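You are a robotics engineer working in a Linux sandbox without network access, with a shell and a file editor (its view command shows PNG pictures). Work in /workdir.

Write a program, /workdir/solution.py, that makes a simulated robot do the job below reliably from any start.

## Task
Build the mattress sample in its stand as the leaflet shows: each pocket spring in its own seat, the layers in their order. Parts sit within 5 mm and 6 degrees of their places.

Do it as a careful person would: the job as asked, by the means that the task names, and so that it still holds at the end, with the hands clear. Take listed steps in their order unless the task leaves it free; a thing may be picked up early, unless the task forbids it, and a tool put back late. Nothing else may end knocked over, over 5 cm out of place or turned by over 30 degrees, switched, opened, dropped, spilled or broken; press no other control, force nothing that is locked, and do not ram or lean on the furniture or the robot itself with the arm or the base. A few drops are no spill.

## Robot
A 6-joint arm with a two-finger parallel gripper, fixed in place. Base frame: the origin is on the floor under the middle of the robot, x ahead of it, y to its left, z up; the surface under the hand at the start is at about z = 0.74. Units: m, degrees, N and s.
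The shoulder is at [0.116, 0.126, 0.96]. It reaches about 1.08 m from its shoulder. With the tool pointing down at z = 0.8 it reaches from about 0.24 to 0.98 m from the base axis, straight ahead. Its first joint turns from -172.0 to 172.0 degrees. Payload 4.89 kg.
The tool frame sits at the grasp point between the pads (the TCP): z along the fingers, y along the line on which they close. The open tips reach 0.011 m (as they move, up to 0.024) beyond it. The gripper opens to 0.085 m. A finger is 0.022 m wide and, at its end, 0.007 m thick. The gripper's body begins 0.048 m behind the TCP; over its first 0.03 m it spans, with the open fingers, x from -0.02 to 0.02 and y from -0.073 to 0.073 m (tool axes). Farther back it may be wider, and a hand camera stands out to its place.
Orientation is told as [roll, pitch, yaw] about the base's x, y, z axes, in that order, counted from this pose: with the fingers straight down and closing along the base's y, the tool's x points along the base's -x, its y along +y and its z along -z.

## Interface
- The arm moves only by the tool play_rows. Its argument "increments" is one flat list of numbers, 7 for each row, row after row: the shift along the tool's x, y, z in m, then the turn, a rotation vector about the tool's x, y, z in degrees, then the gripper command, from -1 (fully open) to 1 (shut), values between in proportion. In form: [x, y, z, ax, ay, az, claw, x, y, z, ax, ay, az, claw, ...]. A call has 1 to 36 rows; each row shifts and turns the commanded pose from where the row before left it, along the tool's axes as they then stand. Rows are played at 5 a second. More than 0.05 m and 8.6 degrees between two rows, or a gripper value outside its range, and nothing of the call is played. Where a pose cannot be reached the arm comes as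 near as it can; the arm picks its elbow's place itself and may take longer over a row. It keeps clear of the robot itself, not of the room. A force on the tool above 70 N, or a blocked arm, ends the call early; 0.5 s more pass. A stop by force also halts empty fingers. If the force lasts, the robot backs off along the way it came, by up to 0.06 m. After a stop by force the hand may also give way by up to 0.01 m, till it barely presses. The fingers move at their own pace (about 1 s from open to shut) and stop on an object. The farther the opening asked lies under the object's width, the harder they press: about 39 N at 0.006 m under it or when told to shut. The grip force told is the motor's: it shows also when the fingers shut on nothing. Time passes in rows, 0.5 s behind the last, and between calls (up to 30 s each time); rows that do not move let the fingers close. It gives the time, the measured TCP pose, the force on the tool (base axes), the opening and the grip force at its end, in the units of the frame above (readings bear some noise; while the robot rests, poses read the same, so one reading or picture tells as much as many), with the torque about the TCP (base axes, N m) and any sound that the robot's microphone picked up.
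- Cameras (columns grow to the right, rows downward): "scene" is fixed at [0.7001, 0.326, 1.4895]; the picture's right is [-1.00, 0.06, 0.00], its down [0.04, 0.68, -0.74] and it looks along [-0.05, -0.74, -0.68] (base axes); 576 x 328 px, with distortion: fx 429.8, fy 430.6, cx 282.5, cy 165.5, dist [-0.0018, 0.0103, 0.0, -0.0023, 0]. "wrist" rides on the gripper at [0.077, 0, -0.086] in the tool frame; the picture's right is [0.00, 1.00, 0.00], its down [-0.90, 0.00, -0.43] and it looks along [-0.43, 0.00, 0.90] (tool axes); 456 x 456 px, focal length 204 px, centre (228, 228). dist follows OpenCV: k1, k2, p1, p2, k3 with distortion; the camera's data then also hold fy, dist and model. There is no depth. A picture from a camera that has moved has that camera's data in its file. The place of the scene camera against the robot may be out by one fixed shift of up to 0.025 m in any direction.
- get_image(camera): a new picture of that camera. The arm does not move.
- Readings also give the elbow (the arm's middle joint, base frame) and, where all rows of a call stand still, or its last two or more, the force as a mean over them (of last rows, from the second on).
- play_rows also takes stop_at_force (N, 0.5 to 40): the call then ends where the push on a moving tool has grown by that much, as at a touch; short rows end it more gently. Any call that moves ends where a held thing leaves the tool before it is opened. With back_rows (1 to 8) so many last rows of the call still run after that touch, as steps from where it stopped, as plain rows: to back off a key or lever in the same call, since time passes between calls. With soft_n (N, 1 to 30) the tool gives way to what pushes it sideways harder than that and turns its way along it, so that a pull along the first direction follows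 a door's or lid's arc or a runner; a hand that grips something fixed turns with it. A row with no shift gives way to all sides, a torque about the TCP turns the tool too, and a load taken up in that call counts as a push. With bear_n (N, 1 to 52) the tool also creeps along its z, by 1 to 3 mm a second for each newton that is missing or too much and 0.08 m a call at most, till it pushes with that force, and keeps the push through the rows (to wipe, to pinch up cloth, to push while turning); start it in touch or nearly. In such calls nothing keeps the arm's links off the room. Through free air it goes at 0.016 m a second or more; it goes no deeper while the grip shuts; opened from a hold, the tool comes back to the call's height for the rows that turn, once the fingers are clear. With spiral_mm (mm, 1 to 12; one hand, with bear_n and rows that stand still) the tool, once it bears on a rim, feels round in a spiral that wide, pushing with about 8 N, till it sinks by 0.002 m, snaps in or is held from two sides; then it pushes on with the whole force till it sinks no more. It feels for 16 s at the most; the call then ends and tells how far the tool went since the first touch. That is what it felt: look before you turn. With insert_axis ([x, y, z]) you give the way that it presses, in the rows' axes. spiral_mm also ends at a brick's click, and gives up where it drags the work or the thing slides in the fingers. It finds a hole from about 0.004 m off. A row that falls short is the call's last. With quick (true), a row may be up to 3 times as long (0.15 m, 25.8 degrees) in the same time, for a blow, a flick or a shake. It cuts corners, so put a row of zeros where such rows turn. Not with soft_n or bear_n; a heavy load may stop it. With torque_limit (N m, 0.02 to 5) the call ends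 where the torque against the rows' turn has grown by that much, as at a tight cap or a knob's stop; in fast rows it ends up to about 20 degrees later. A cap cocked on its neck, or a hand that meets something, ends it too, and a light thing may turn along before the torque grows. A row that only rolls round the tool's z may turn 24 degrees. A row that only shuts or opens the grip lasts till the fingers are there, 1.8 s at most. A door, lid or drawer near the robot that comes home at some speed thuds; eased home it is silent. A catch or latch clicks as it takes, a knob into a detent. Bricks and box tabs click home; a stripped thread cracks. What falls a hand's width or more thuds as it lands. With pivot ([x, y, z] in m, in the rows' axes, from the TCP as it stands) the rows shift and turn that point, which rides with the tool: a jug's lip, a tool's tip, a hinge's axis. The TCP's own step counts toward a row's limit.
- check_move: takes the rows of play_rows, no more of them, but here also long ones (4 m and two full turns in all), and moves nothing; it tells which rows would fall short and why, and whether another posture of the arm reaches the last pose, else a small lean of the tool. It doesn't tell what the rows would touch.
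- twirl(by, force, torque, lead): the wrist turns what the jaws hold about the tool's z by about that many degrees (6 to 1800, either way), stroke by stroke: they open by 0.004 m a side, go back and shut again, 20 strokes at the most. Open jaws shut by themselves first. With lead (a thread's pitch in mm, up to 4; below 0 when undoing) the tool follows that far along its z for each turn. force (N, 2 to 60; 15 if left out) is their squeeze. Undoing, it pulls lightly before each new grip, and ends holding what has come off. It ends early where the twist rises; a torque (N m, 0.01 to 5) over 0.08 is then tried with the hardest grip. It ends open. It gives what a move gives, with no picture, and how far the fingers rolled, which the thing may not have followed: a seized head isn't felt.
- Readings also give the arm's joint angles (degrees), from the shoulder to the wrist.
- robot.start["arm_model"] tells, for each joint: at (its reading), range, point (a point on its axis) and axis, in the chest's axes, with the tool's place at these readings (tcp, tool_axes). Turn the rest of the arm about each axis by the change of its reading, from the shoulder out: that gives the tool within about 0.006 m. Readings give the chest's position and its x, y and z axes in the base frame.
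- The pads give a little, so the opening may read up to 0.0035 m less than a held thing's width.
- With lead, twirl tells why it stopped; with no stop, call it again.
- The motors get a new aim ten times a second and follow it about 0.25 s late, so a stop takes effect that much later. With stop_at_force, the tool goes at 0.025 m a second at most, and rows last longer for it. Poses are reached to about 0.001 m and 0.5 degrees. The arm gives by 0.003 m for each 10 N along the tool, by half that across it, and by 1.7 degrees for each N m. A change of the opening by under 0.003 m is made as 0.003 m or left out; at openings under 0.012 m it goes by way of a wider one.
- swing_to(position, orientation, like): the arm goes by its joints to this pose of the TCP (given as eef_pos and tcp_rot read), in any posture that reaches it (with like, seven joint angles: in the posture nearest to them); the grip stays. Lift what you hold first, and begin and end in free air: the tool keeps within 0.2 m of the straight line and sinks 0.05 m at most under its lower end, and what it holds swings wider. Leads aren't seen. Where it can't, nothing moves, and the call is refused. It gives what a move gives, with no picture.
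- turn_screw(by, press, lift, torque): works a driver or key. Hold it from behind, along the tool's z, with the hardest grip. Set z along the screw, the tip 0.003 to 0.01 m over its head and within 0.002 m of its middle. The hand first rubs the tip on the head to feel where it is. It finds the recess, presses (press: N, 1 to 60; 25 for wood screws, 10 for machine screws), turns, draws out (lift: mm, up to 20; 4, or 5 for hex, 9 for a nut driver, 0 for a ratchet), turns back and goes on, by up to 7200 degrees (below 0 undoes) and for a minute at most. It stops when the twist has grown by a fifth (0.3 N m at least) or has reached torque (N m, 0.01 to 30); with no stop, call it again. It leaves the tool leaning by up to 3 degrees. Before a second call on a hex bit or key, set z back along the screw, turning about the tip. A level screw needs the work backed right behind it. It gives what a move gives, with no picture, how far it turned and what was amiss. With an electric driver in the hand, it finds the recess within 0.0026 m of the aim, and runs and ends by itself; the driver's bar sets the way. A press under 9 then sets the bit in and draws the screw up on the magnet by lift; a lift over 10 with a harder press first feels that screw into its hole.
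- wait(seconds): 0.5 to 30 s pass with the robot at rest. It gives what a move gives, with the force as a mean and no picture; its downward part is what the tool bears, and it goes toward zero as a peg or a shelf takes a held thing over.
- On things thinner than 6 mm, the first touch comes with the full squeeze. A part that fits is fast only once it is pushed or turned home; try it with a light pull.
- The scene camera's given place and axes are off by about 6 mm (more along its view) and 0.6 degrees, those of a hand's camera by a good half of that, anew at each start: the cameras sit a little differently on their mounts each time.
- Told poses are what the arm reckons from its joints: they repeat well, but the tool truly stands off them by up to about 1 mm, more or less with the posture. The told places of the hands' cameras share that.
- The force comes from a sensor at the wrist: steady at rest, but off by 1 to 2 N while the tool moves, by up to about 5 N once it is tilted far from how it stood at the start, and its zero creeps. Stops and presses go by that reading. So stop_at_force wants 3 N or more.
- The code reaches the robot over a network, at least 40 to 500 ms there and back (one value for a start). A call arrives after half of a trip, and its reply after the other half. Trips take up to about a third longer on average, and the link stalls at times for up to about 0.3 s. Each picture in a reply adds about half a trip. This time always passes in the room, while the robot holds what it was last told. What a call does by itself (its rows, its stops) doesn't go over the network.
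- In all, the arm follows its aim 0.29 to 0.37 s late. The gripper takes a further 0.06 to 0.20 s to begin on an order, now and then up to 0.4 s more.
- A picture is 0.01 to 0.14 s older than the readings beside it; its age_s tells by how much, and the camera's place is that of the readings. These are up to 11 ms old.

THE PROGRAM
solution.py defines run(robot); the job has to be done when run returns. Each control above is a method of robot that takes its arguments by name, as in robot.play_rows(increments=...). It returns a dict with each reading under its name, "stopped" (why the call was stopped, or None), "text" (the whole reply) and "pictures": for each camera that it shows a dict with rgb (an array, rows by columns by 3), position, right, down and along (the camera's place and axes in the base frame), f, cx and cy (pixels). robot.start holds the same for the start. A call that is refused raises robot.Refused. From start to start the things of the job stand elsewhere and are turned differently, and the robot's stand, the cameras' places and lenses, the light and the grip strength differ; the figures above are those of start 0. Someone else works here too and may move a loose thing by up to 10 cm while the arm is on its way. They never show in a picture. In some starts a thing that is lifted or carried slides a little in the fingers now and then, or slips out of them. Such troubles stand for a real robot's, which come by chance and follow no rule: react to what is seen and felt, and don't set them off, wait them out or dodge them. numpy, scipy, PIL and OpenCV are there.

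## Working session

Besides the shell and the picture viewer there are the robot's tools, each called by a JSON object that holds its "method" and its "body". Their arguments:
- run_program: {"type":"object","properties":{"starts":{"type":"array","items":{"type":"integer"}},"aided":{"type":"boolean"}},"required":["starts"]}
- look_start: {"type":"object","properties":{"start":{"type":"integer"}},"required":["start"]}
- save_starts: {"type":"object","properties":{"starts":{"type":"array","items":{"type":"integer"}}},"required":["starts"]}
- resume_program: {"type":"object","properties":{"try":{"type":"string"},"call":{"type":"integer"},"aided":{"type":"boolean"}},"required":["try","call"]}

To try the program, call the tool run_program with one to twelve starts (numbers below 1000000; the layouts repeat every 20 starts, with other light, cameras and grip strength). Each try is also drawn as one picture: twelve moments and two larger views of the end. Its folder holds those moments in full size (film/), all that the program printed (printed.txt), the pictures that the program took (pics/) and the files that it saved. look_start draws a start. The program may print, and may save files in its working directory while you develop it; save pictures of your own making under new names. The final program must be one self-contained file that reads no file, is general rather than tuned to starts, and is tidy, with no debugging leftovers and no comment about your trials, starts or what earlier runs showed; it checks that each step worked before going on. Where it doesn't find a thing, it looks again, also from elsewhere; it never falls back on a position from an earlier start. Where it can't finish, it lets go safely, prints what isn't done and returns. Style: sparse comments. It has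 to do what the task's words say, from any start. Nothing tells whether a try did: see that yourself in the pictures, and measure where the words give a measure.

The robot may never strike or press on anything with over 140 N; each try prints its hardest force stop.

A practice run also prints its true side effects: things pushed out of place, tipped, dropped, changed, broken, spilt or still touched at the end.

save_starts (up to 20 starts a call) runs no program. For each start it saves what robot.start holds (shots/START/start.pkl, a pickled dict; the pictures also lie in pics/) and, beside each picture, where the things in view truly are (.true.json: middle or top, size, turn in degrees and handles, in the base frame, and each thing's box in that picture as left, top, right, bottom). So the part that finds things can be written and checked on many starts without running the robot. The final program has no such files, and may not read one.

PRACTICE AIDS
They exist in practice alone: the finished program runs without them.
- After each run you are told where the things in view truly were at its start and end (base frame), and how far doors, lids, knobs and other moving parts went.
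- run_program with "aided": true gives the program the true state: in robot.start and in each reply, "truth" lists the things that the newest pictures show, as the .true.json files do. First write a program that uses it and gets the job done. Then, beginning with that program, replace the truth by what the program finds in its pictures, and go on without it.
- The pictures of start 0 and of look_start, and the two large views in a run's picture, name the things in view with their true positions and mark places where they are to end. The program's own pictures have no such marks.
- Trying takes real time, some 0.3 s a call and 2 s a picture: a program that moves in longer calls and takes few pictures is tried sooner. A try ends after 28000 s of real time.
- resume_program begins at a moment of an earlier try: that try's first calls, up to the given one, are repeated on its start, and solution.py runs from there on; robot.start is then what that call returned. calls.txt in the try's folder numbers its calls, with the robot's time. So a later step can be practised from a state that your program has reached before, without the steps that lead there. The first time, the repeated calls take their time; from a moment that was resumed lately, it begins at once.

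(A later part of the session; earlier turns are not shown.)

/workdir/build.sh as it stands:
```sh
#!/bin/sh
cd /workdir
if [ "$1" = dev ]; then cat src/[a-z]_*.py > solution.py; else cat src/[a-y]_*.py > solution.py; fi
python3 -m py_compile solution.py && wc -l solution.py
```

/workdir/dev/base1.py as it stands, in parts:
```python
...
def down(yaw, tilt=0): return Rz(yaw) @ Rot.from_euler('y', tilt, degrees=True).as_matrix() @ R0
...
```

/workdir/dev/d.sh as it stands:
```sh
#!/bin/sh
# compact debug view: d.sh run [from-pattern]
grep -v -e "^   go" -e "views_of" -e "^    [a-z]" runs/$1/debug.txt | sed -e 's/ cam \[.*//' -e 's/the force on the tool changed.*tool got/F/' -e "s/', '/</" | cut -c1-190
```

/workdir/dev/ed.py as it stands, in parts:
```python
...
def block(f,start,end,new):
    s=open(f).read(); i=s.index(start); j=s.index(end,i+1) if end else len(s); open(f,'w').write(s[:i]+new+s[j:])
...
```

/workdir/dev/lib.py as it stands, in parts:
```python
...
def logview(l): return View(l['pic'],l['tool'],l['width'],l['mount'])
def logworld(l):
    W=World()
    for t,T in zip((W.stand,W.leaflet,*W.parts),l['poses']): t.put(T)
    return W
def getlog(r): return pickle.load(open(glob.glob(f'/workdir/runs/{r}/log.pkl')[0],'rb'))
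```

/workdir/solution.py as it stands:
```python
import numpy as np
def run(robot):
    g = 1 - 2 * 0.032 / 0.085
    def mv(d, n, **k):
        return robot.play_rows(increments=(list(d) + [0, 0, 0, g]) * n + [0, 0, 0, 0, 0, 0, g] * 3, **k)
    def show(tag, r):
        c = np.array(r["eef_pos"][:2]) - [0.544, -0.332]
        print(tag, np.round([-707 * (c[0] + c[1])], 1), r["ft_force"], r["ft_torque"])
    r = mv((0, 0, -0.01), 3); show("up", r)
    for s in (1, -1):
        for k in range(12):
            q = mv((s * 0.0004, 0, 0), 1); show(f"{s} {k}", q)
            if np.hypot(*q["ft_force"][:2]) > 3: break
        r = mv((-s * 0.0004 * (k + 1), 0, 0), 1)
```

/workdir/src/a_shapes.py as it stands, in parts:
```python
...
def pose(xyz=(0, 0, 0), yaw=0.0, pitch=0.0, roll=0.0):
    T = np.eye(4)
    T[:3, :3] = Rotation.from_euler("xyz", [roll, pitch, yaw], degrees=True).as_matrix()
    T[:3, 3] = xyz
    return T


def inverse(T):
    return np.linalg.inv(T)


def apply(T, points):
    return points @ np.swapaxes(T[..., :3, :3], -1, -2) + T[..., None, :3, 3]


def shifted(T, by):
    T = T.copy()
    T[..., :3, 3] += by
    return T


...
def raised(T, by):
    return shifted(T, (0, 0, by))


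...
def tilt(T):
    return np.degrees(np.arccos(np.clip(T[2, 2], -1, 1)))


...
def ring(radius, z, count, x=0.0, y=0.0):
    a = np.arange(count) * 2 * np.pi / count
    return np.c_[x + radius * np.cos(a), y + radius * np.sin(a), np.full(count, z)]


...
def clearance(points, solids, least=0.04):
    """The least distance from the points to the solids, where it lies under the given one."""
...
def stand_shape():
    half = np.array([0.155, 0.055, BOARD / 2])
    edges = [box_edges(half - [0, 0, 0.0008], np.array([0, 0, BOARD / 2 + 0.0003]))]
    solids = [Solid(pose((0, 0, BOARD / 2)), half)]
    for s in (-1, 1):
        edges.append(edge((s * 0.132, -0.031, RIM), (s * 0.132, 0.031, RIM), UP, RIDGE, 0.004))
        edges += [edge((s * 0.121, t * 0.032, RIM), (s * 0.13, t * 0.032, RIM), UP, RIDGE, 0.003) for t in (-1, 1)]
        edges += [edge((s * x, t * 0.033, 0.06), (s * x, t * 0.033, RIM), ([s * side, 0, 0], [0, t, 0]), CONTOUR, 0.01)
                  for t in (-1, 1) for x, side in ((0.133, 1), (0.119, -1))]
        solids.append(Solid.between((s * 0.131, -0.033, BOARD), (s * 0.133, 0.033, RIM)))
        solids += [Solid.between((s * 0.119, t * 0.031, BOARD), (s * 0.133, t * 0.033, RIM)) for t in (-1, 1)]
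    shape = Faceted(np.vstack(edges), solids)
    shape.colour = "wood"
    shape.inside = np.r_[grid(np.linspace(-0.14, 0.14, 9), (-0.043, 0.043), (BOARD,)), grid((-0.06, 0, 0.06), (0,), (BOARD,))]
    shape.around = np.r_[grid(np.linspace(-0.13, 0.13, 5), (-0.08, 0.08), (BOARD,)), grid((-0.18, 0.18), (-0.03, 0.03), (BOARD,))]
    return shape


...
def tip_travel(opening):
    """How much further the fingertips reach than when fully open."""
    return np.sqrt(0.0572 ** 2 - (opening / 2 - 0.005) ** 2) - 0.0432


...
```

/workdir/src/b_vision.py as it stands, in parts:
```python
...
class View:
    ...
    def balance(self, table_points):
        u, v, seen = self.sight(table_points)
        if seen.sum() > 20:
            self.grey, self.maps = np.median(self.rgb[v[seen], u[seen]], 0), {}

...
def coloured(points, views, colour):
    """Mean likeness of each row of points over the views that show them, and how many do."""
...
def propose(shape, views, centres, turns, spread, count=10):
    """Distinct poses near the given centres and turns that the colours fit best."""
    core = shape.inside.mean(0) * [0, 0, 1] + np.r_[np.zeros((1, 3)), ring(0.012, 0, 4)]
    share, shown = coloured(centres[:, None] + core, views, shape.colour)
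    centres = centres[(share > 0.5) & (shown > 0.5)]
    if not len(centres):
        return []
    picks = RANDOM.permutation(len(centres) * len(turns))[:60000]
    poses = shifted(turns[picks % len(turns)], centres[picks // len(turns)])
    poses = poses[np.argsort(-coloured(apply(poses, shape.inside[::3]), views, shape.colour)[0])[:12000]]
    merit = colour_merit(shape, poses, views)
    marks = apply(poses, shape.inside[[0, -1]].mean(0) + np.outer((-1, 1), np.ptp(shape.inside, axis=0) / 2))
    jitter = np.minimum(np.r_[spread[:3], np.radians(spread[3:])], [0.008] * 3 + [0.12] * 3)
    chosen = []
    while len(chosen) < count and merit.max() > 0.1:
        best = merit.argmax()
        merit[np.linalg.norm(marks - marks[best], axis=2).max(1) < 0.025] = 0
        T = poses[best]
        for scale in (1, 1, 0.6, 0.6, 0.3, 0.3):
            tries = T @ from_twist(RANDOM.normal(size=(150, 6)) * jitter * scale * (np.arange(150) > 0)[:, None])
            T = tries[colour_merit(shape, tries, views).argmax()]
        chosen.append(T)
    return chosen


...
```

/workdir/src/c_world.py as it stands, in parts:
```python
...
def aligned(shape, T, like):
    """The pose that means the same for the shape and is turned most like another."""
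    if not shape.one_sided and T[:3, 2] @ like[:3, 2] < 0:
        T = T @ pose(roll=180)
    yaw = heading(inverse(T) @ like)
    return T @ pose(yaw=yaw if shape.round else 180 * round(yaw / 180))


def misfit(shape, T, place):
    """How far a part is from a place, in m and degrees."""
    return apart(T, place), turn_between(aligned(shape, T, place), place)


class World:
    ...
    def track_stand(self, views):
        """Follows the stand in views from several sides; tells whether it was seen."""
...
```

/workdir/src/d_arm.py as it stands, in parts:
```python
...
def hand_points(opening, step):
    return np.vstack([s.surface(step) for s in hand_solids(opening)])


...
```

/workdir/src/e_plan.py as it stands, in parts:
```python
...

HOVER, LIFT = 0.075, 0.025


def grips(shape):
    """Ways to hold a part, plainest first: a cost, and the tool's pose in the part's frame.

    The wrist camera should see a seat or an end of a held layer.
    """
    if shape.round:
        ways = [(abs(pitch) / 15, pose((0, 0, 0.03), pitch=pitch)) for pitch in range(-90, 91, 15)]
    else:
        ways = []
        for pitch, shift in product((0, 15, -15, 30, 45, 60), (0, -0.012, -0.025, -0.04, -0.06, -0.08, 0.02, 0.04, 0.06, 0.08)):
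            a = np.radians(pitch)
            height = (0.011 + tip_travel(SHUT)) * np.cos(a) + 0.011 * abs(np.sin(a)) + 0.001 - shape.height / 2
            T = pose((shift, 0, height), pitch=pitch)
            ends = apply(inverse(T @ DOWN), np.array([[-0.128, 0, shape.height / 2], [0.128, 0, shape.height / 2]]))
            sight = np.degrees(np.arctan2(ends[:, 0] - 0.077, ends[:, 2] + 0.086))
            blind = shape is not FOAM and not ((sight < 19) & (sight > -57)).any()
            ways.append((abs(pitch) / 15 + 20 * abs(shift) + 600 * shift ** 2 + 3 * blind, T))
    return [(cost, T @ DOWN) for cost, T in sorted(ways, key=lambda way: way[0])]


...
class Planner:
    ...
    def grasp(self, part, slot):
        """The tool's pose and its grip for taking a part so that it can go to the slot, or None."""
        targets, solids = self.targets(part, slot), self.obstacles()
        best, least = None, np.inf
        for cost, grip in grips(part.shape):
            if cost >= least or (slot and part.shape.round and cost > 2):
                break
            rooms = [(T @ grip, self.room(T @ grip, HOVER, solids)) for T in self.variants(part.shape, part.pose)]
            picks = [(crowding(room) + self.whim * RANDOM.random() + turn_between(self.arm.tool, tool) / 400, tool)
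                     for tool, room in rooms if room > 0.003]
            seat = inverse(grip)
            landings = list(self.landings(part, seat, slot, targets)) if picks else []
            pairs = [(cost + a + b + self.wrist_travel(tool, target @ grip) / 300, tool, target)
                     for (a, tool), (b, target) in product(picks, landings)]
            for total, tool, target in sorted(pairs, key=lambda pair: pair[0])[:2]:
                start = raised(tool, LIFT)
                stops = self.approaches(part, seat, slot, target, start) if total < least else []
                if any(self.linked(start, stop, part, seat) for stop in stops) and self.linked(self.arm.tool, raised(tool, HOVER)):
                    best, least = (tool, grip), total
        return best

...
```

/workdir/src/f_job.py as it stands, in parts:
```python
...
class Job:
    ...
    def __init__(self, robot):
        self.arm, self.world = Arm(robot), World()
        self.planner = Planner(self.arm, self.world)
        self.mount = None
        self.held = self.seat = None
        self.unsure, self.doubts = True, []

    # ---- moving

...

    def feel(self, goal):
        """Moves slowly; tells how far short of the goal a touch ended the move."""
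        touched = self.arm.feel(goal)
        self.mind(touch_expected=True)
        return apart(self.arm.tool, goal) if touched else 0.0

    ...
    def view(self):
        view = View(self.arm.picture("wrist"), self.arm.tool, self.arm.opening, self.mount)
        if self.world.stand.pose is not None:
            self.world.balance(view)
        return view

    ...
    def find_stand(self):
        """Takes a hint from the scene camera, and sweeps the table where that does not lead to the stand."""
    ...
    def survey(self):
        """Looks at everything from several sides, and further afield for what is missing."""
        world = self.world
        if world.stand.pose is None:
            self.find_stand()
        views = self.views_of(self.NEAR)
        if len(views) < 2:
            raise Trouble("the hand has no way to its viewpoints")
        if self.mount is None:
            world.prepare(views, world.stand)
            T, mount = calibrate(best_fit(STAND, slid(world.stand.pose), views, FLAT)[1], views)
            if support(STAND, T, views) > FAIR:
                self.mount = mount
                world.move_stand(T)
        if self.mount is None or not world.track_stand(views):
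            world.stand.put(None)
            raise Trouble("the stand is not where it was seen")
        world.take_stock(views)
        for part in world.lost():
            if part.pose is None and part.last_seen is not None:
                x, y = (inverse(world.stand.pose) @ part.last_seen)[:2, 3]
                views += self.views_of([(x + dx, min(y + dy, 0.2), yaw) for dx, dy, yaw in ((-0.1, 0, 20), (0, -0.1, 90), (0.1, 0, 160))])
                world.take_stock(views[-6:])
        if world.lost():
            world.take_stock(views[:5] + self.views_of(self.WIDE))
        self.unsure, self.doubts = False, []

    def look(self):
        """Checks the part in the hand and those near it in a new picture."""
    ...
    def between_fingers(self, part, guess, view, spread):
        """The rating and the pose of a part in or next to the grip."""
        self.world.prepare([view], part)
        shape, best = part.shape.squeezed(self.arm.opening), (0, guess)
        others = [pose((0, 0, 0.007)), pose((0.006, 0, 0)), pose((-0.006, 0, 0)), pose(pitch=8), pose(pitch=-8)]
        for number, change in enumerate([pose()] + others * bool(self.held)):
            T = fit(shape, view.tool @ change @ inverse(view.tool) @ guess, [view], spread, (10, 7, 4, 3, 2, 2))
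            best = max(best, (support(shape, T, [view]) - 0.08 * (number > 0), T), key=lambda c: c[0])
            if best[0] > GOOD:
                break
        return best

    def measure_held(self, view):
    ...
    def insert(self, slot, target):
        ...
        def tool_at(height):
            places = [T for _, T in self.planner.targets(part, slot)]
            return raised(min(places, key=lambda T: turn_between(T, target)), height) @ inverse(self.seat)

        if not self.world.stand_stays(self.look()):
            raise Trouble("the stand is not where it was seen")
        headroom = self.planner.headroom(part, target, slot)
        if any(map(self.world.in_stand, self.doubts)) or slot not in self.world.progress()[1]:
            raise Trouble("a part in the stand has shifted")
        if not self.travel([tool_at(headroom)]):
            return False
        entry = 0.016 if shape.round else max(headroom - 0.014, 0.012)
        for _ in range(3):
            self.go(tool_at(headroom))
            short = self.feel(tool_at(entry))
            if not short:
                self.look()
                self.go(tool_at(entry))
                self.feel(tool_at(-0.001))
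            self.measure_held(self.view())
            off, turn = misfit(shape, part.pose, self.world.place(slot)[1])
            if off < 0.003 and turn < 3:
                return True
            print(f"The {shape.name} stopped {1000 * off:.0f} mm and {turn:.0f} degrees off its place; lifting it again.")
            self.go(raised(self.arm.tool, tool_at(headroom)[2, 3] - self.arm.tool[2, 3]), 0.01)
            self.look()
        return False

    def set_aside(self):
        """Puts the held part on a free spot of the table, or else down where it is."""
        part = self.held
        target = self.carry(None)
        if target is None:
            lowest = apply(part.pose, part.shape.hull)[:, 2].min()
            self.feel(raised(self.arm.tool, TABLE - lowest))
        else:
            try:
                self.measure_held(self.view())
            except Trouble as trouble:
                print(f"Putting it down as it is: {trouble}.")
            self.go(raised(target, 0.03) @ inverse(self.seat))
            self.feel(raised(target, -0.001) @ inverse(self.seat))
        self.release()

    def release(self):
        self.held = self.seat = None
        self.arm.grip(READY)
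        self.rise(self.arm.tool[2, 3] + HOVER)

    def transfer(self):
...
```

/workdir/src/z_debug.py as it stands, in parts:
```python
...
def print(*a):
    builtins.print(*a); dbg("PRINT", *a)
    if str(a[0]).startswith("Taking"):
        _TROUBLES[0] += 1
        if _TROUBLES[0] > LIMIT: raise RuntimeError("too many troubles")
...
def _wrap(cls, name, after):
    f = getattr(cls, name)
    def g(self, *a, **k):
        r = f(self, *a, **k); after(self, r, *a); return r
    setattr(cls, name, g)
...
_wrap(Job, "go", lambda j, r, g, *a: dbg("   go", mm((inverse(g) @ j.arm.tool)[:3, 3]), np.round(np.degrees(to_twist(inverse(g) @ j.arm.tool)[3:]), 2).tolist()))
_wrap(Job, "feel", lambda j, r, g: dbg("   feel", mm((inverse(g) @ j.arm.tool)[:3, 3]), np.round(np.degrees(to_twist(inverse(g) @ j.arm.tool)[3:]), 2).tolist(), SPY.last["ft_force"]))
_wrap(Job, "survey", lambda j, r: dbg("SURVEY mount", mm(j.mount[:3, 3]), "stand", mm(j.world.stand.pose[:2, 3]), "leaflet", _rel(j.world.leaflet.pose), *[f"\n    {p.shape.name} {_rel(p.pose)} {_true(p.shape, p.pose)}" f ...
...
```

```bash
cd /workdir && python3 - <<'EOF'
from dev.ed import *
# stand collision solids
sub(A,"(s * 0.131, -0.033, BOARD), (s * 0.133, 0.033, RIM)","(s * 0.129, -0.033, BOARD), (s * 0.133, 0.033, RIM)")
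sub(A,"(s * 0.119, t * 0.031, BOARD)","(s * 0.119, t * 0.029, BOARD)")
# finding a filled stand
sub(B,'''    core = shape.inside.mean(0) * [0, 0, 1] + np.r_[np.zeros((1, 3)), ring(0.012, 0, 4)]
    share, shown = coloured(centres[:, None] + core, views, shape.colour)
    centres = centres[(share > 0.5) & (shown > 0.5)]
''','''    radius, least = (0.043, 0.15) if shape is STAND else (0.012, 0.5)
    share, shown = coloured(centres[:, None] + ring(radius, shape.inside[:, 2].mean(), 8), views, shape.colour)
    centres = centres[(share > least) & (shown > 0.5)]
''')
sub(F,'''        self.unsure, self.doubts = True, []

    # ---- moving''','''        self.located, self.unsure, self.doubts = False, True, []

    # ---- moving''')
sub(F,'''        if world.stand.pose is None:
            self.find_stand()
        views''','''        if not self.located:
            self.find_stand()
        views''')
sub(F,'''        if self.mount is None or not world.track_stand(views):
            world.stand.put(None)
''','''        self.located = self.mount is not None and world.track_stand(views)
        if not self.located:
''')
# grips
sub(E,"(sight < 19)","(sight < 16)")
sub(E,"if cost >= least or (slot and part.shape.round and cost > 2):","if cost >= least or (slot and cost > FIRM):")
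sub(E,"HOVER, LIFT = 0.075, 0.025\n","HOVER, LIFT = 0.075, 0.025\n# Grips that cost more only serve to shift a part on the table.\nFIRM = 2.9\n")
# force option
sub(D,'''    def feel(self, goal):
        """Goes slowly, and tells whether a touch ended the move."""
        self.go(goal, 0.005, stop_at_force=4)''','''    def feel(self, goal, force):
        """Goes slowly, and tells whether a touch ended the move."""
        self.go(goal, 0.005, stop_at_force=force)''')
sub(F,'''    def feel(self, goal):
        """Moves slowly; tells how far short of the goal a touch ended the move."""
        touched = self.arm.feel(goal)''','''    def feel(self, goal, force=4):
        """Moves slowly; tells how far short of the goal a touch ended the move."""
        touched = self.arm.feel(goal, force)''')
sub(F,"others = [pose((0, 0, 0.007)), pose((0.006, 0, 0)), pose((-0.006, 0, 0)), pose(pitch=8), pose(pitch=-8)]",
      "others = [pose((0, 0, 0.007)), pose((0.006, 0, 0)), pose((-0.006, 0, 0))] + [pose(pitch=a) for a in (8, -8, 16, -16)]")
block(F,"        entry = 0.016 if shape.round","    def set_aside",'''        entry = 0.016 if shape.round else max(headroom - 0.014, 0.012)
        place = self.world.place(slot)[1]
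        for _ in range(3):
            if clearance(apply(tool_at(0), hand_points(READY, 0.007)), self.world.stand.solids) < 0:
                break
            self.go(tool_at(headroom))
            short = 1.0
            if not self.feel(tool_at(entry)):
                self.look()
                self.go(tool_at(entry))
                short = self.feel(tool_at(-0.002))
            if self.spring_seated(place) if shape.round else short < 0.006 or self.layer_eased(place):
                if not shape.round:
                    part.put(aligned(shape, place, part.pose))
                return True
            print(f"The {shape.name} stopped off its place; lifting it again.")
            self.go(raised(self.arm.tool, tool_at(headroom)[2, 3] - self.arm.tool[2, 3]), 0.01)
            self.look()
        return False

    def spring_seated(self, place):
        self.measure_held(self.view())
        off, turn = misfit(self.held.shape, self.held.pose, place)
        return off < 0.003 and turn < 3

    def layer_eased(self, place):
        """Frees a layer whose end rides high on a post and presses it level; tells whether it is down."""
        for _ in range(4):
            self.measure_held(self.view())
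            error = inverse(place) @ aligned(self.held.shape, self.held.pose, place)
            slope = error[2, 0]
            if abs(slope) < 0.04:
                return error[2, 3] < 0.008
            self.go(shifted(self.arm.tool, place[:3, :3] @ (-0.0015 * np.sign(slope), 0, 0.002)))
            self.feel(raised(self.arm.tool, -0.128 * abs(slope) - 0.004), 8)
        return False

''')
sub(Z,'_wrap(Job, "feel", lambda j, r, g:','_wrap(Job, "feel", lambda j, r, g, *a:')
EOF
cat > dev/t_held.py <<'EOF'
from dev.lib import *
import types
for run in sys.argv[1:]:
    L=getlog(run)
    for i,l in enumerate(L):
        if l['held'] is None or l['truth'] is None or SH[l['held']].round: continue
        W=logworld(l);v=logview(l);W.balance(v)
        J=Job.__new__(Job);J.world=W;J.held=W.parts[l['held']];J.seat=l['seat'];J.arm=types.SimpleNamespace(opening=l['width'])
        t=[t for t in l['truth'] if t['name']==J.held.shape.name]
        if not t or t[0]['tilt']<4: continue
        t=t[0]
        try:
            J.measure_held(v);T=J.held.pose
            print(run,i,J.held.shape.name,'true tilt',t['tilt'],'est %.1f'%tilt(T),'err',(T[:3,3]-t['centre'])@W.stand.pose[:3,:3]*1000)
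        except Trouble as e: print(run,i,J.held.shape.name,t['tilt'],'FAIL')
EOF
./build.sh dev && python3 -m dev.t_held 010_start{0,2,3,4,5,10,14} 009_start{2,3,4,17}; python3 -m dev.t_plan 3 5 9 10 13 14 15 16
```

```text
1463 solution.py
010_start2 39 felt pad true tilt 4 est 0.2 err [ 0.36 -1.32  0.27]
010_start3 57 quilted top true tilt 5 est 4.8 err [ 1.61 -0.07 -2.05]
010_start4 10 base foam true tilt 7 est 7.0 err [ 1.51  0.19 -0.05]
010_start4 11 base foam true tilt 15 est 14.3 err [ 1.03  0.33 -0.77]
010_start4 12 base foam true tilt 18 est 17.9 err [ 1.51 -0.07 -0.42]
010_start14 52 felt pad true tilt 10 est 10.5 err [-1.6   0.84 -1.36]
010_start14 53 felt pad true tilt 10 est 10.3 err [-3.76  0.55 -0.85]
009_start2 18 base foam true tilt 13 est 12.5 err [ 0.41 -0.31 -0.51]
009_start2 19 base foam true tilt 17 est 16.5 err [ 0.29 -0.37 -0.93]
009_start2 36 base foam 34 FAIL
009_start2 37 base foam 23 FAIL
009_start4 10 base foam 25 FAIL
009_start4 11 base foam true tilt 20 est 20.3 err [-0.9   0.49  1.15]
009_start17 102 felt pad true tilt 9 est 5.9 err [ 2.29 -1.85  3.19]
009_start17 103 felt pad true tilt 9 est 9.5 err [ 2.32 -0.37 -1.75]
009_start17 105 felt pad true tilt 9 est 9.0 err [ 1.73 -0.41 -1.92]
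009_start17 106 felt pad true tilt 9 est 9.1 err [ 2.28 -0.7  -2.56]
009_start17 108 felt pad true tilt 7 est 6.8 err [ 0.31 -0.06 -1.34]
3 s(r8,1s) w(r9) b(r9) b(r9) w(r9) g(p0,s25,r8,1s) y(p0,s40,r8,1s) w(p0,s40,r8,1s)
5 s(r8,1s) w(r8) b(r9) b(p15,s0,r9) w(p30,s0,r9,1s) g(p-30,s0,r8,1s) y(p0,s-40,r8) w(p30,s0,r8)
9 s(r8,1s) w(r9) b(r9) b(r9) w(p-15,s0,r9) g*(p-45,s-60,r8,4s) g(p0,s25,r8) y(p0,s40,r8,1s) w(p30,s0,r8,1s)
10 s(r8,1s) w(r9) b(r9) b(r9) w(r9,1s) g(p0,s25,r8) y*(p0,s-60,r5,1s) y(p0,s-40,r8) w(p0,s40,r8)
13 s(r8,1s) w(r8) b(r9) b(r9) w(r9) g(p0,s25,r8) y(p30,s0,r7,1s) w(p0,s40,r8,1s)
14 s(r8,1s) w(r9) b(r9) b(r9) w(p-15,s0,r9) g(p30,s0,r8,2s) y(p0,s40,r8) w*(p45,s0,r6,1s) w(p0,s-40,r8)
15 s(r8) w(r9) b(r9) b(r9) w(r9) g(p30,s20,r8,1s) y(p0,s-40,r8) w(p30,s0,r8,1s)
16 s(r8,1s) w(r9) b(r9) b(r9) w(r9) g(p0,s25,r8) y(p0,s-40,r8,1s) w(p0,s-40,r7)
```

```bash
cd /workdir && python3 - <<'EOF'
from dev.lib import *
for shape in (FELT,LATEX,QUILT):
  for pitch,shift in((0,-.025),(0,-.032),(15,0),(15,-.012),(30,0),(-30,0)):
    a=np.radians(pitch)
    height = (0.011 + tip_travel(SHUT)) * np.cos(a) + 0.011 * abs(np.sin(a)) + 0.001 - shape.height / 2
    T = pose((shift, 0, height), pitch=pitch)
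    ends = apply(inverse(T @ DOWN), np.array([[-0.128, 0, shape.height / 2], [0.128, 0, shape.height / 2]]))
    print(shape.name,pitch,shift,np.degrees(np.arctan2(ends[:, 0] - 0.077, ends[:, 2] + 0.086)))
EOF
```

```text
felt pad 0 -0.025 [ 15.32 -67.57]
felt pad 0 -0.032 [ 11.32 -68.17]
felt pad 15 0 [ 18.66 -72.68]
felt pad 15 -0.012 [ 14.27 -74.32]
felt pad 30 0 [ 10.03 -80.69]
felt pad -30 0 [ 51.21 -48.77]
latex layer 0 -0.025 [ 16.65 -69.3 ]
latex layer 0 -0.032 [ 12.33 -69.86]
latex layer 15 0 [ 20.61 -74.53]
latex layer 15 -0.012 [ 16.08 -76.12]
latex layer 30 0 [ 11.91 -82.54]
latex layer -30 0 [ 55.04 -50.63]
quilted top 0 -0.025 [ 17.02 -69.73]
quilted top 0 -0.032 [ 12.61 -70.28]
quilted top 15 0 [ 21.13 -75.01]
quilted top 15 -0.012 [ 16.57 -76.58]
quilted top 30 0 [ 12.41 -83.02]
quilted top -30 0 [ 56.21 -51.1 ]
```

```bash
cd /workdir && python3 - <<'EOF'
from dev.ed import *
sub(E,"(sight < 16)","(sight < 17.5)")
EOF
./build.sh dev
```

```text
1463 solution.py
```

{"method": "run_program", "body": {"starts": [1,6,7,8,9,11,12,13,15,16,18,19], "aided": true}}

```text
start 1: the program ran to its end; ended at 425 s after 244 calls; force stops 0; side effects: none; picture: runs/013_start1/film.png
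truly, at the start (base frame, m): base foam middle [0.551, 0.531, 0.752], turned 46.0 degrees; pocket spring middle [0.71, 0.224, 0.79], turned 116.0 degrees; pocket spring middle [0.797, 0.24, 0.79], turned 85.0 degrees; pocket spring middle [0.762, 0.13, 0.79], turned 92.0 degrees; pocket spring middle [0.705, 0.051, 0.79], turned 176.0 degrees; felt pad middle [0.659, -0.246, 0.748], turned -134.0 degrees; latex layer middle [0.583, 0.372, 0.752], turned 0.0 degrees; quilted top middle [0.61, -0.066, 0.753], turned 5.0 degrees
truly, at the end (base frame, m): base foam middle [0.571, 0.15, 0.774], turned 90.0 degrees; pocket spring middle [0.571, 0.231, 0.83], turned 116.0 degrees; pocket spring middle [0.57, 0.124, 0.83], turned 85.0 degrees; pocket spring middle [0.571, 0.177, 0.83], turned 92.0 degrees; pocket spring middle [0.57, 0.068, 0.83], turned 176.0 degrees; felt pad middle [0.57, 0.151, 0.888], turned -90.0 degrees; latex layer middle [0.571, 0.149, 0.908], turned -90.0 degrees; quilted top middle [0.57, 0.149, 0.933], turned 90.0 degrees; sample stand middle [0.57, 0.15, 0.831], turned -90.0 degrees; leaflet middle [0.955, 0.113, 0.873], turned -95.0 degrees
The base foam stopped off its place; lifting it again.
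The sample is built.

start 6: the program ran to its end; ended at 405 s after 231 calls; force stops 0; side effects: none; picture: runs/013_start6/film.png
truly, at the start (base frame, m): base foam middle [0.77, -0.114, 0.752], turned -47.0 degrees; pocket spring middle [0.698, -0.431, 0.79], turned 169.0 degrees; pocket spring middle [0.777, -0.368, 0.79], turned -142.0 degrees; pocket spring middle [0.76, -0.484, 0.79], turned -130.0 degrees; pocket spring middle [0.605, -0.548, 0.79], turned 43.0 degrees; felt pad middle [0.4, -0.677, 0.748], turned -25.0 degrees; latex layer middle [0.818, -0.276, 0.752], turned -46.0 degrees; quilted top middle [0.459, -0.551, 0.753], turned 139.0 degrees; sample stand middle [0.58, -0.367, 0.831], turned -135.0 degrees
truly, at the end (base frame, m): base foam middle [0.579, -0.368, 0.774], turned -135.0 degrees; pocket spring middle [0.636, -0.311, 0.83], turned -151.0 degrees; pocket spring middle [0.599, -0.349, 0.83], turned 12.0 degrees; pocket spring middle [0.56, -0.386, 0.83], turned -130.0 degrees; pocket spring middle [0.52, -0.426, 0.83], turned 43.0 degrees; felt pad middle [0.579, -0.368, 0.888], turned 45.0 degrees; latex layer middle [0.579, -0.367, 0.908], turned -135.0 degrees; quilted top middle [0.58, -0.368, 0.933], turned -135.0 degrees; sample stand middle [0.58, -0.367, 0.831], turned -135.0 degrees
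Taking stock again: the blue spring slipped out of the fingers.
The felt pad stopped off its place; lifting it again.
The sample is built.

start 7: the program ran to its end; ended at 626 s after 324 calls; force stops 0; side effects: none; picture: runs/013_start7/film.png
truly, at the start (base frame, m): base foam middle [0.714, -0.241, 0.752], turned -60.0 degrees; pocket spring middle [0.624, -0.603, 0.79], turned 155.0 degrees; pocket spring middle [0.491, -0.631, 0.79], turned -12.0 degrees; pocket spring middle [0.776, -0.448, 0.79], turned -96.0 degrees; pocket spring middle [0.582, -0.714, 0.79], turned 15.0 degrees; felt pad middle [0.328, -0.767, 0.748], turned -35.0 degrees; latex layer middle [0.579, -0.28, 0.752], turned -41.0 degrees; quilted top middle [0.43, -0.722, 0.753], turned -47.0 degrees; sample stand middle [0.474, -0.474, 0.831], turned -135.0 degrees
truly, at the end (base frame, m): base foam middle [0.475, -0.474, 0.774], turned -135.0 degrees; pocket spring middle [0.533, -0.415, 0.83], turned -42.0 degrees; pocket spring middle [0.495, -0.454, 0.83], turned -12.0 degrees; pocket spring middle [0.457, -0.492, 0.83], turned -111.0 degrees; pocket spring middle [0.416, -0.532, 0.83], turned 16.0 degrees; felt pad middle [0.474, -0.475, 0.888], turned 45.0 degrees; latex layer middle [0.475, -0.473, 0.908], turned -135.0 degrees; quilted top middle [0.474, -0.474, 0.933], turned 45.0 degrees; sample stand middle [0.474, -0.474, 0.831], turned -135.0 degrees
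Taking stock again: the white spring is not in the fingers as it was taken.
Taking stock again: the white spring is not in the fingers as it was taken.
Taking stock again: the white spring is not in the fingers as it was taken.
The sample is built.

start 8: the program ran to its end; ended at 372 s after 199 calls; force stops 0; side effects: none; picture: runs/013_start8/film.png
truly, at the start (base frame, m): base foam middle [0.865, -0.179, 0.752], turned 9.0 degrees; pocket spring middle [0.556, -0.557, 0.79], turned -46.0 degrees; pocket spring middle [0.715, -0.407, 0.79], turned 77.0 degrees; pocket spring middle [0.772, -0.473, 0.79], turned -27.0 degrees; pocket spring middle [0.668, -0.494, 0.79], turned 114.0 degrees; felt pad middle [0.239, -0.638, 0.748], turned 3.0 degrees; latex layer middle [0.755, -0.322, 0.752], turned -47.0 degrees; quilted top middle [0.423, -0.581, 0.753], turned -51.0 degrees; sample stand middle [0.545, -0.403, 0.831], turned -135.0 degrees; leaflet middle [0.774, -0.716, 0.873], turned -133.0 degrees
truly, at the end (base frame, m): base foam middle [0.545, -0.404, 0.774], turned 45.0 degrees; pocket spring middle [0.488, -0.461, 0.83], turned -46.0 degrees; pocket spring middle [0.564, -0.384, 0.83], turned 84.0 degrees; pocket spring middle [0.527, -0.423, 0.83], turned -27.0 degrees; pocket spring middle [0.604, -0.346, 0.83], turned 115.0 degrees; felt pad middle [0.545, -0.404, 0.888], turned 45.0 degrees; latex layer middle [0.545, -0.403, 0.908], turned -135.0 degrees; quilted top middle [0.547, -0.403, 0.933], turned 45.0 degrees; sample stand middle [0.545, -0.403, 0.831], turned -135.0 degrees
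The sample is built.

start 9: the program ran to its end; ended at 488 s after 224 calls; force stops 0; side effects: none; picture: runs/013_start9/film.png
truly, at the start (base frame, m): base foam middle [0.4, -0.654, 0.752], turned -84.0 degrees; pocket spring middle [0.064, -0.811, 0.79], turned 102.0 degrees; pocket spring middle [0.196, -0.684, 0.79], turned -18.0 degrees; pocket spring middle [0.07, -0.695, 0.79], turned 15.0 degrees; pocket spring middle [-0.02, -0.744, 0.79], turned -18.0 degrees; felt pad middle [-0.23, -0.475, 0.748], turned 92.0 degrees; latex layer middle [0.306, -0.587, 0.752], turned -90.0 degrees; quilted top middle [-0.134, -0.594, 0.753], turned -89.0 degrees; sample stand middle [0.1, -0.57, 0.831], turned 180.0 degrees
truly, at the end (base frame, m): base foam middle [0.1, -0.57, 0.774], turned 180.0 degrees; pocket spring middle [0.021, -0.571, 0.83], turned 102.0 degrees; pocket spring middle [0.128, -0.571, 0.83], turned -19.0 degrees; pocket spring middle [0.075, -0.57, 0.83], turned 15.0 degrees; pocket spring middle [0.182, -0.571, 0.83], turned -3.0 degrees; felt pad middle [0.099, -0.571, 0.888], turned 0.0 degrees; latex layer middle [0.099, -0.57, 0.908], turned 180.0 degrees; quilted top middle [0.099, -0.57, 0.933], turned 0.0 degrees; sample stand middle [0.1, -0.57, 0.831], turned 180.0 degrees
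Taking stock again: the felt pad slipped out of the fingers.
The sample is built.

start 11: the program ran to its end; ended at 363 s after 193 calls; force stops 0; side effects: none; picture: runs/013_start11/film.png
truly, at the start (base frame, m): base foam middle [0.525, 0.39, 0.752], turned -1.0 degrees; pocket spring middle [0.793, -0.069, 0.79], turned -166.0 degrees; pocket spring middle [0.74, 0.176, 0.79], turned -52.0 degrees; pocket spring middle [0.789, 0.054, 0.79], turned -4.0 degrees; pocket spring middle [0.704, -0.086, 0.79], turned -130.0 degrees; felt pad middle [0.578, -0.346, 0.748], turned 151.0 degrees; latex layer middle [0.65, 0.274, 0.752], turned 5.0 degrees; quilted top middle [0.665, -0.192, 0.753], turned -11.0 degrees; sample stand middle [0.57, 0.05, 0.831], turned -90.0 degrees
truly, at the end (base frame, m): base foam middle [0.571, 0.05, 0.774], turned -90.0 degrees; pocket spring middle [0.572, 0.077, 0.83], turned -51.0 degrees; pocket spring middle [0.572, 0.022, 0.83], turned -4.0 degrees; pocket spring middle [0.573, 0.131, 0.83], turned -114.0 degrees; felt pad middle [0.571, 0.049, 0.888], turned -90.0 degrees; latex layer middle [0.571, 0.051, 0.908], turned -90.0 degrees; quilted top middle [0.571, 0.049, 0.933], turned 90.0 degrees; sample stand middle [0.57, 0.05, 0.831], turned -90.0 degrees
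The sample is built.

start 12: the program ran to its end; ended at 306 s after 155 calls; force stops 0; side effects: none; picture: runs/013_start12/film.png
truly, at the start (base frame, m): base foam middle [0.857, -0.225, 0.752], turned 178.0 degrees; pocket spring middle [0.561, -0.634, 0.79], turned -168.0 degrees; pocket spring middle [0.629, -0.46, 0.79], turned -146.0 degrees; pocket spring middle [0.493, -0.704, 0.79], turned -32.0 degrees; pocket spring middle [0.54, -0.5, 0.79], turned 169.0 degrees; felt pad middle [0.317, -0.724, 0.748], turned -27.0 degrees; latex layer middle [0.72, -0.345, 0.752], turned -48.0 degrees; quilted top middle [0.337, -0.578, 0.753], turned 137.0 degrees; sample stand middle [0.474, -0.403, 0.831], turned -135.0 degrees
truly, at the end (base frame, m): base foam middle [0.728, -0.344, 0.907], turned -52.0 degrees; pocket spring middle [0.561, -0.634, 0.79], turned -168.0 degrees; pocket spring middle [0.864, -0.394, 0.79], turned -172.0 degrees; pocket spring middle [0.493, -0.704, 0.79], turned -32.0 degrees; pocket spring middle [0.703, -0.533, 0.79], turned 45.0 degrees; felt pad middle [0.317, -0.724, 0.748], turned -27.0 degrees; latex layer middle [0.81, -0.284, 0.752], turned -39.0 degrees; quilted top middle [0.337, -0.578, 0.753], turned 137.0 degrees; sample stand middle [0.72, -0.351, 0.831], turned -50.0 degrees; leaflet middle [0.775, -0.662, 0.873], turned -134.0 degrees
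Taking stock again: the stand is not where it was seen.
Taking stock again: the latex layer is not where it was seen.
Taking stock again: no part of the next step can be taken.
Taking stock again: no part of the next step can be taken.
Taking stock again: no part of the next step can be taken.
Taking stock again: no part of the next step can be taken.
Taking stock again: no part of the next step can be taken.
tion.py", line 1404, in print
    if _TROUBLES[0] > LIMIT: raise RuntimeError("too many troubles")
                             ^^^^^^^^^^^^^^^^^^^^^^^^^^^^^^^^^^^^^^^
RuntimeError: too many troubles

start 13: the program ran to its end; ended at 338 s after 194 calls; force stops 0; side effects: none; picture: runs/013_start13/film.png
truly, at the start (base frame, m): base foam middle [0.667, 0.431, 0.752], turned -162.0 degrees; pocket spring middle [0.806, 0.14, 0.79], turned -68.0 degrees; pocket spring middle [0.721, 0.12, 0.79], turned -31.0 degrees; pocket spring middle [0.694, -0.013, 0.79], turned 168.0 degrees; pocket spring middle [0.78, -0.077, 0.79], turned -26.0 degrees; felt pad middle [0.628, -0.386, 0.748], turned 138.0 degrees; latex layer middle [0.636, 0.257, 0.752], turned 4.0 degrees; quilted top middle [0.561, -0.18, 0.753], turned 7.0 degrees; sample stand middle [0.57, 0.05, 0.831], turned -90.0 degrees
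truly, at the end (base frame, m): base foam middle [0.57, 0.05, 0.774], turned 90.0 degrees; pocket spring middle [0.571, 0.131, 0.83], turned -83.0 degrees; pocket spring middle [0.57, 0.023, 0.83], turned -31.0 degrees; pocket spring middle [0.57, 0.077, 0.83], turned 168.0 degrees; pocket spring middle [0.57, -0.033, 0.83], turned -25.0 degrees; felt pad middle [0.57, 0.051, 0.888], turned 90.0 degrees; latex layer middle [0.57, 0.051, 0.908], turned -90.0 degrees; quilted top middle [0.57, 0.05, 0.933], turned 90.0 degrees; sample stand middle [0.57, 0.05, 0.831], turned -90.0 degrees
The sample is built.

start 15: the program ran to its end; ended at 431 s after 238 calls; force stops 0; side effects: none; picture: runs/013_start15/film.png
truly, at the start (base frame, m): base foam middle [0.548, -0.737, 0.752], turned 99.0 degrees; pocket spring middle [0.174, -0.775, 0.79], turned 155.0 degrees; pocket spring middle [0.266, -0.705, 0.79], turned -136.0 degrees; pocket spring middle [0.019, -0.817, 0.79], turned 112.0 degrees; pocket spring middle [0.019, -0.699, 0.79], turned 100.0 degrees; felt pad middle [-0.273, -0.584, 0.748], turned -96.0 degrees; latex layer middle [0.373, -0.639, 0.752], turned -84.0 degrees; quilted top middle [-0.103, -0.6, 0.753], turned -76.0 degrees; sample stand middle [0.15, -0.57, 0.831], turned 180.0 degrees
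truly, at the end (base frame, m): base foam middle [0.149, -0.571, 0.774], turned 0.0 degrees; pocket spring middle [0.23, -0.572, 0.83], turned 156.0 degrees; pocket spring middle [0.177, -0.571, 0.83], turned -135.0 degrees; pocket spring middle [0.122, -0.571, 0.83], turned 111.0 degrees; pocket spring middle [0.067, -0.57, 0.83], turned 75.0 degrees; felt pad middle [0.149, -0.569, 0.888], turned 0.0 degrees; latex layer middle [0.15, -0.571, 0.908], turned -180.0 degrees; quilted top middle [0.149, -0.571, 0.933], turned 0.0 degrees; sample stand middle [0.15, -0.57, 0.831], turned 180.0 degrees
Taking stock again: the white spring is not in the fingers as it was taken.
The sample is built.

start 16: the program ran to its end; ended at 424 s after 196 calls; force stops 0; side effects: none; picture: runs/013_start16/film.png
truly, at the start (base frame, m): base foam middle [0.635, 0.545, 0.752], turned -154.0 degrees; pocket spring middle [0.759, 0.251, 0.79], turned -161.0 degrees; pocket spring middle [0.679, 0.271, 0.79], turned 70.0 degrees; pocket spring middle [0.765, 0.141, 0.79], turned 20.0 degrees; pocket spring middle [0.736, 0.022, 0.79], turned 86.0 degrees; felt pad middle [0.623, -0.218, 0.748], turned 163.0 degrees; latex layer middle [0.593, 0.381, 0.752], turned 171.0 degrees; quilted top middle [0.544, -0.055, 0.753], turned 1.0 degrees; sample stand middle [0.57, 0.15, 0.831], turned -90.0 degrees
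truly, at the end (base frame, m): base foam middle [0.569, 0.15, 0.774], turned 90.0 degrees; pocket spring middle [0.569, 0.232, 0.83], turned 168.0 degrees; pocket spring middle [0.57, 0.177, 0.83], turned 41.0 degrees; pocket spring middle [0.569, 0.124, 0.83], turned 20.0 degrees; pocket spring middle [0.569, 0.069, 0.83], turned 86.0 degrees; felt pad middle [0.57, 0.151, 0.888], turned -90.0 degrees; latex layer middle [0.569, 0.15, 0.908], turned 90.0 degrees; quilted top middle [0.57, 0.15, 0.933], turned 90.0 degrees; sample stand middle [0.57, 0.15, 0.831], turned -90.0 degrees; leaflet middle [0.955, 0.162, 0.873], turned -87.0 degrees
The sample is built.

start 18: the program ran to its end; ended at 357 s after 206 calls; force stops 0; side effects: none; picture: runs/013_start18/film.png
truly, at the start (base frame, m): base foam middle [0.765, -0.2, 0.752], turned 133.0 degrees; pocket spring middle [0.616, -0.426, 0.79], turned -44.0 degrees; pocket spring middle [0.721, -0.44, 0.79], turned 59.0 degrees; pocket spring middle [0.514, -0.526, 0.79], turned -49.0 degrees; pocket spring middle [0.566, -0.594, 0.79], turned 84.0 degrees; felt pad middle [0.495, -0.669, 0.748], turned 134.0 degrees; latex layer middle [0.715, -0.271, 0.752], turned -43.0 degrees; quilted top middle [0.251, -0.641, 0.753], turned -35.0 degrees
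truly, at the end (base frame, m): base foam middle [0.509, -0.367, 0.774], turned 45.0 degrees; pocket spring middle [0.567, -0.309, 0.83], turned -43.0 degrees; pocket spring middle [0.491, -0.387, 0.83], turned 60.0 degrees; pocket spring middle [0.528, -0.349, 0.83], turned -4.0 degrees; pocket spring middle [0.45, -0.425, 0.83], turned 83.0 degrees; felt pad middle [0.511, -0.368, 0.888], turned -135.0 degrees; latex layer middle [0.509, -0.368, 0.908], turned -135.0 degrees; quilted top middle [0.509, -0.368, 0.933], turned 45.0 degrees; sample stand middle [0.509, -0.367, 0.831], turned -135.0 degrees
The felt pad stopped off its place; lifting it again.
The sample is built.

start 19: the program ran to its end; ended at 907 s after 590 calls; force stops 0; side effects: none; picture: runs/013_start19/film.png
truly, at the start (base frame, m): base foam middle [0.818, -0.233, 0.752], turned -52.0 degrees; pocket spring middle [0.571, -0.564, 0.79], turned -38.0 degrees; pocket spring middle [0.713, -0.502, 0.79], turned 33.0 degrees; pocket spring middle [0.691, -0.585, 0.79], turned -132.0 degrees; pocket spring middle [0.623, -0.633, 0.79], turned 166.0 degrees; felt pad middle [0.344, -0.728, 0.748], turned -52.0 degrees; latex layer middle [0.701, -0.304, 0.752], turned -55.0 degrees; quilted top middle [0.373, -0.61, 0.753], turned -39.0 degrees
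truly, at the end (base frame, m): base foam middle [0.509, -0.438, 0.774], turned -135.0 degrees; pocket spring middle [0.567, -0.38, 0.83], turned 7.0 degrees; pocket spring middle [0.529, -0.419, 0.83], turned 33.0 degrees; pocket spring middle [0.491, -0.456, 0.83], turned -132.0 degrees; pocket spring middle [0.615, -0.545, 0.765], turned 0.0 degrees; felt pad middle [0.344, -0.728, 0.748], turned -52.0 degrees; latex layer middle [0.701, -0.304, 0.752], turned -55.0 degrees; quilted top middle [0.373, -0.61, 0.753], turned -39.0 degrees; sample stand middle [0.509, -0.438, 0.831], turned -135.0 degrees; leaflet middle [0.718, -0.771, 0.873], turned -137.0 degrees
Taking stock again: the white spring slipped out of the fingers.
Putting it down as it is: the white spring is not in the fingers as it was taken.
Taking stock again: the next part does not stay where it was seen.
Not in place: white spring, felt pad, latex layer, quilted top.
```

```bash
cd /workdir && dev/d.sh 013_start12 | head -50; grep "^    [a-z]" runs/013_start12/debug.txt | head -8
```

```text
 pic 0 call 5 t 5.7 ['confirm_stand<find_stand'] z 1.048 w 0.0853 f 0.0
   stand True [472.4, -402.9] -134.98 0.90 exp 1.00
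   find base foam 5 [-396.7, 145.1, 10.3] yaw 133.3 tilt 0.1 0.92 err [1.1, -1.1, 0.2] tilt 0
   find felt pad 5 [339.0, 116.0, 7.7] yaw -71.8 tilt 0.1 0.96 err [2.1, -1.0, 0.8] tilt 0
   find latex layer 5 [-214.8, 132.4, 10.7] yaw -92.6 tilt 0.2 0.93 err [1.3, -1.8, 0.4] tilt 0
   find blue spring 5 [199.5, 226.6, 49.3] yaw 109.4 tilt 0.1 0.96 err [1.2, -0.7, 0.3] tilt 0
   find blue spring 5 [-69.4, 149.4, 49.2] yaw -77.4 tilt 0.1 0.94 err [1.0, -1.7, 0.6] tilt 0
   find quilted top 5 [220.7, 26.8, 12.1] yaw -87.9 tilt 0.1 0.92 err [1.2, -1.2, 0.5] tilt 0
   find white spring 5 [101.5, 224.2, 49.7] yaw 87.5 tilt 0.1 0.96 err [0.7, -1.7, 0.8] tilt 0
   find white spring 5 [22.2, 115.1, 48.8] yaw 123.0 tilt 0.1 0.92 err [1.4, -1.2, 0.2] tilt 0
SURVEY mount [-0.1, 0.4, 3.2] stand [472.4, -402.9] leaflet [-21.8, 292.4, -0.9] yaw 3.7 tilt 0.1 
MOVE base foam (0, 0) tool in part [0.0, 0.0, 12.9] lean 0
 pic 6 call 23 t 47.1 ['look<reach_next'] z 0.840 w 0.0723 f 0.1
   track base foam True [-396.6, 145.7, 10.6] yaw 133.4 tilt 0.1 0.89 err [1.2, -0.6, 0.5] tilt 0
   feel [-0.2, 0.2, -0.1] [0.2, 0.1, 0.12] [0.1, -0.2, -0.5]
 pic 7 call 26 t 52.5 ['pick<transfer'] z 0.765 w 0.0723 f 0.1
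   fingers 0.91
 pic 8 call 31 t 64.5 ['look<insert'] z 0.972 w 0.0335 f 7.8
   fingers 0.94
   held [0.6, -0.8, 24.0] [0.2, -0.4, 0.1] at [-1.4, 90.0, 206.9] yaw -0.0 tilt 0.5 err [0.6, -0.6, 1.4] tilt 1
   track white spring True [102.8, 225.2, 48.9] yaw 22.3 tilt 0.1 0.92 err [2.0, -0.8, 0.0] tilt 0
   stays True 0.77 exp 0.24
   feel [0.5, -0.5, 0.3] [0.09, 0.02, 0.0] [0.0, 0.0, -0.4]
 pic 9 call 36 t 69.9 ['look<insert'] z 0.966 w 0.0335 f 7.6
   fingers 0.95
   held [0.6, -0.7, 25.0] [0.2, -0.0, 0.1] at [-0.7, -0.8, 199.0] yaw -0.0 tilt 0.4 err [1.3, -0.9, 0.7] tilt 0
   track blue spring True [-69.5, 150.0, 48.6] yaw 96.0 tilt 0.1 0.96 err [0.9, -1.1, 0.1] tilt 0
   track white spring True [22.7, 115.8, 48.6] yaw 48.2 tilt 0.1 0.93 err [1.9, -0.5, 0.1] tilt 0
   feel [0.2, -1.0, -1.9] [-0.22, 0.02, 0.02] [0.6, -0.5, -0.2]
 pic 10 call 41 t 83.1 ['look<transfer'] z 0.875 w 0.0733 f 0.1
   track base foam False [-0.0, 0.0, 34.0] yaw -0.0 tilt 0.0 0.20 err [0.5, 20.9, -69.3] tilt 64
   track blue spring True [-69.7, 149.8, 48.5] yaw -179.3 tilt 0.1 0.91 err [0.7, -1.3, -0.0] tilt 0
   track white spring True [23.1, 116.8, 48.7] yaw 35.6 tilt 0.1 0.84 err [2.3, 0.4, 0.1] tilt 0
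   stand False [472.4, -402.9] -134.98 0.05 exp 1.00
PRINT Taking stock again: the stand is not where it was seen.
 pic 16 call 61 t 122.9 ['confirm_stand<find_stand'] z 1.048 w 0.0723 f 0.1
   stand True [718.1, -351.3] -50.20 0.79 exp 1.00
   track white spring False [0.9, -234.3, 49.4] yaw -49.2 tilt 0.0 0.01 err [-115.8, 67.4, 0.2] tilt 0
   track blue spring False [25.3, -138.8, 49.3] yaw 95.9 tilt 0.0 0.01 err [-104.7, -10.9, -0.0] tilt 0
   track base foam False [-0.0, -0.0, 34.0] yaw -0.0 tilt 0.0 0.15 err [-0.8, -12.2, -132.5] tilt 96
   find base foam 5 [-125.4, 515.1, 94.3] yaw 95.3 tilt 178.2 0.61 err [-126.1, 503.0, -72.2] tilt 96
   find blue spring 5 [124.8, 83.8, 50.0] yaw 77.1 tilt 0.0 0.92 err [-1.4, -0.9, 0.5] tilt 0
   find white spring 5 [128.7, -129.7, 49.6] yaw 58.3 tilt 0.1 0.96 err [-1.3, -1.8, 0.3] tilt 0
SURVEY mount [-0.1, 0.4, 3.2] stand [718.1, -351.3] leaflet [171.6, -173.5, -0.4] yaw -81.1 tilt 0.0 
MOVE blue spring None tool in part [-0.0, -0.0, 30.0] lean 0
 pic 22 call 79 t 162.4 ['look<reach_next'] z 0.895 w 0.0723 f 0.1
   track blue spring True [125.5, 84.5, 49.6] yaw 15.0 tilt 0.0 0.94 err [-0.7, -0.2, 0.1] tilt 0
   track latex layer False [-5.1, 4.2, 12.1] yaw -177.4 tilt 0.0 0.04 err [-12.3, -109.5, 0.5] tilt 0
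PRINT Taking stock again: the latex layer is not where it was seen.
   stand True [718.0, -351.2] -50.14 0.80 exp 0.98
    base foam [-396.7, 145.1, 10.3] yaw 133.3 tilt 0.1 err [1.1, -1.1, 0.2] tilt 0 
    white spring [101.5, 224.2, 49.7] yaw 87.5 tilt 0.1 err [0.7, -1.7, 0.8] tilt 0 
    blue spring [199.5, 226.6, 49.3] yaw 109.4 tilt 0.1 err [1.2, -0.7, 0.3] tilt 0 
    blue spring [-69.4, 149.4, 49.2] yaw -77.4 tilt 0.1 err [1.0, -1.7, 0.6] tilt 0 
    white spring [22.2, 115.1, 48.8] yaw 123.0 tilt 0.1 err [1.4, -1.2, 0.2] tilt 0 
    felt pad [339.0, 116.0, 7.7] yaw -71.8 tilt 0.1 err [2.1, -1.0, 0.8] tilt 0 
    latex layer [-214.8, 132.4, 10.7] yaw -92.6 tilt 0.2 err [1.3, -1.8, 0.4] tilt 0 
    quilted top [220.7, 26.8, 12.1] yaw -87.9 tilt 0.1 err [1.2, -1.2, 0.5] tilt 0
```

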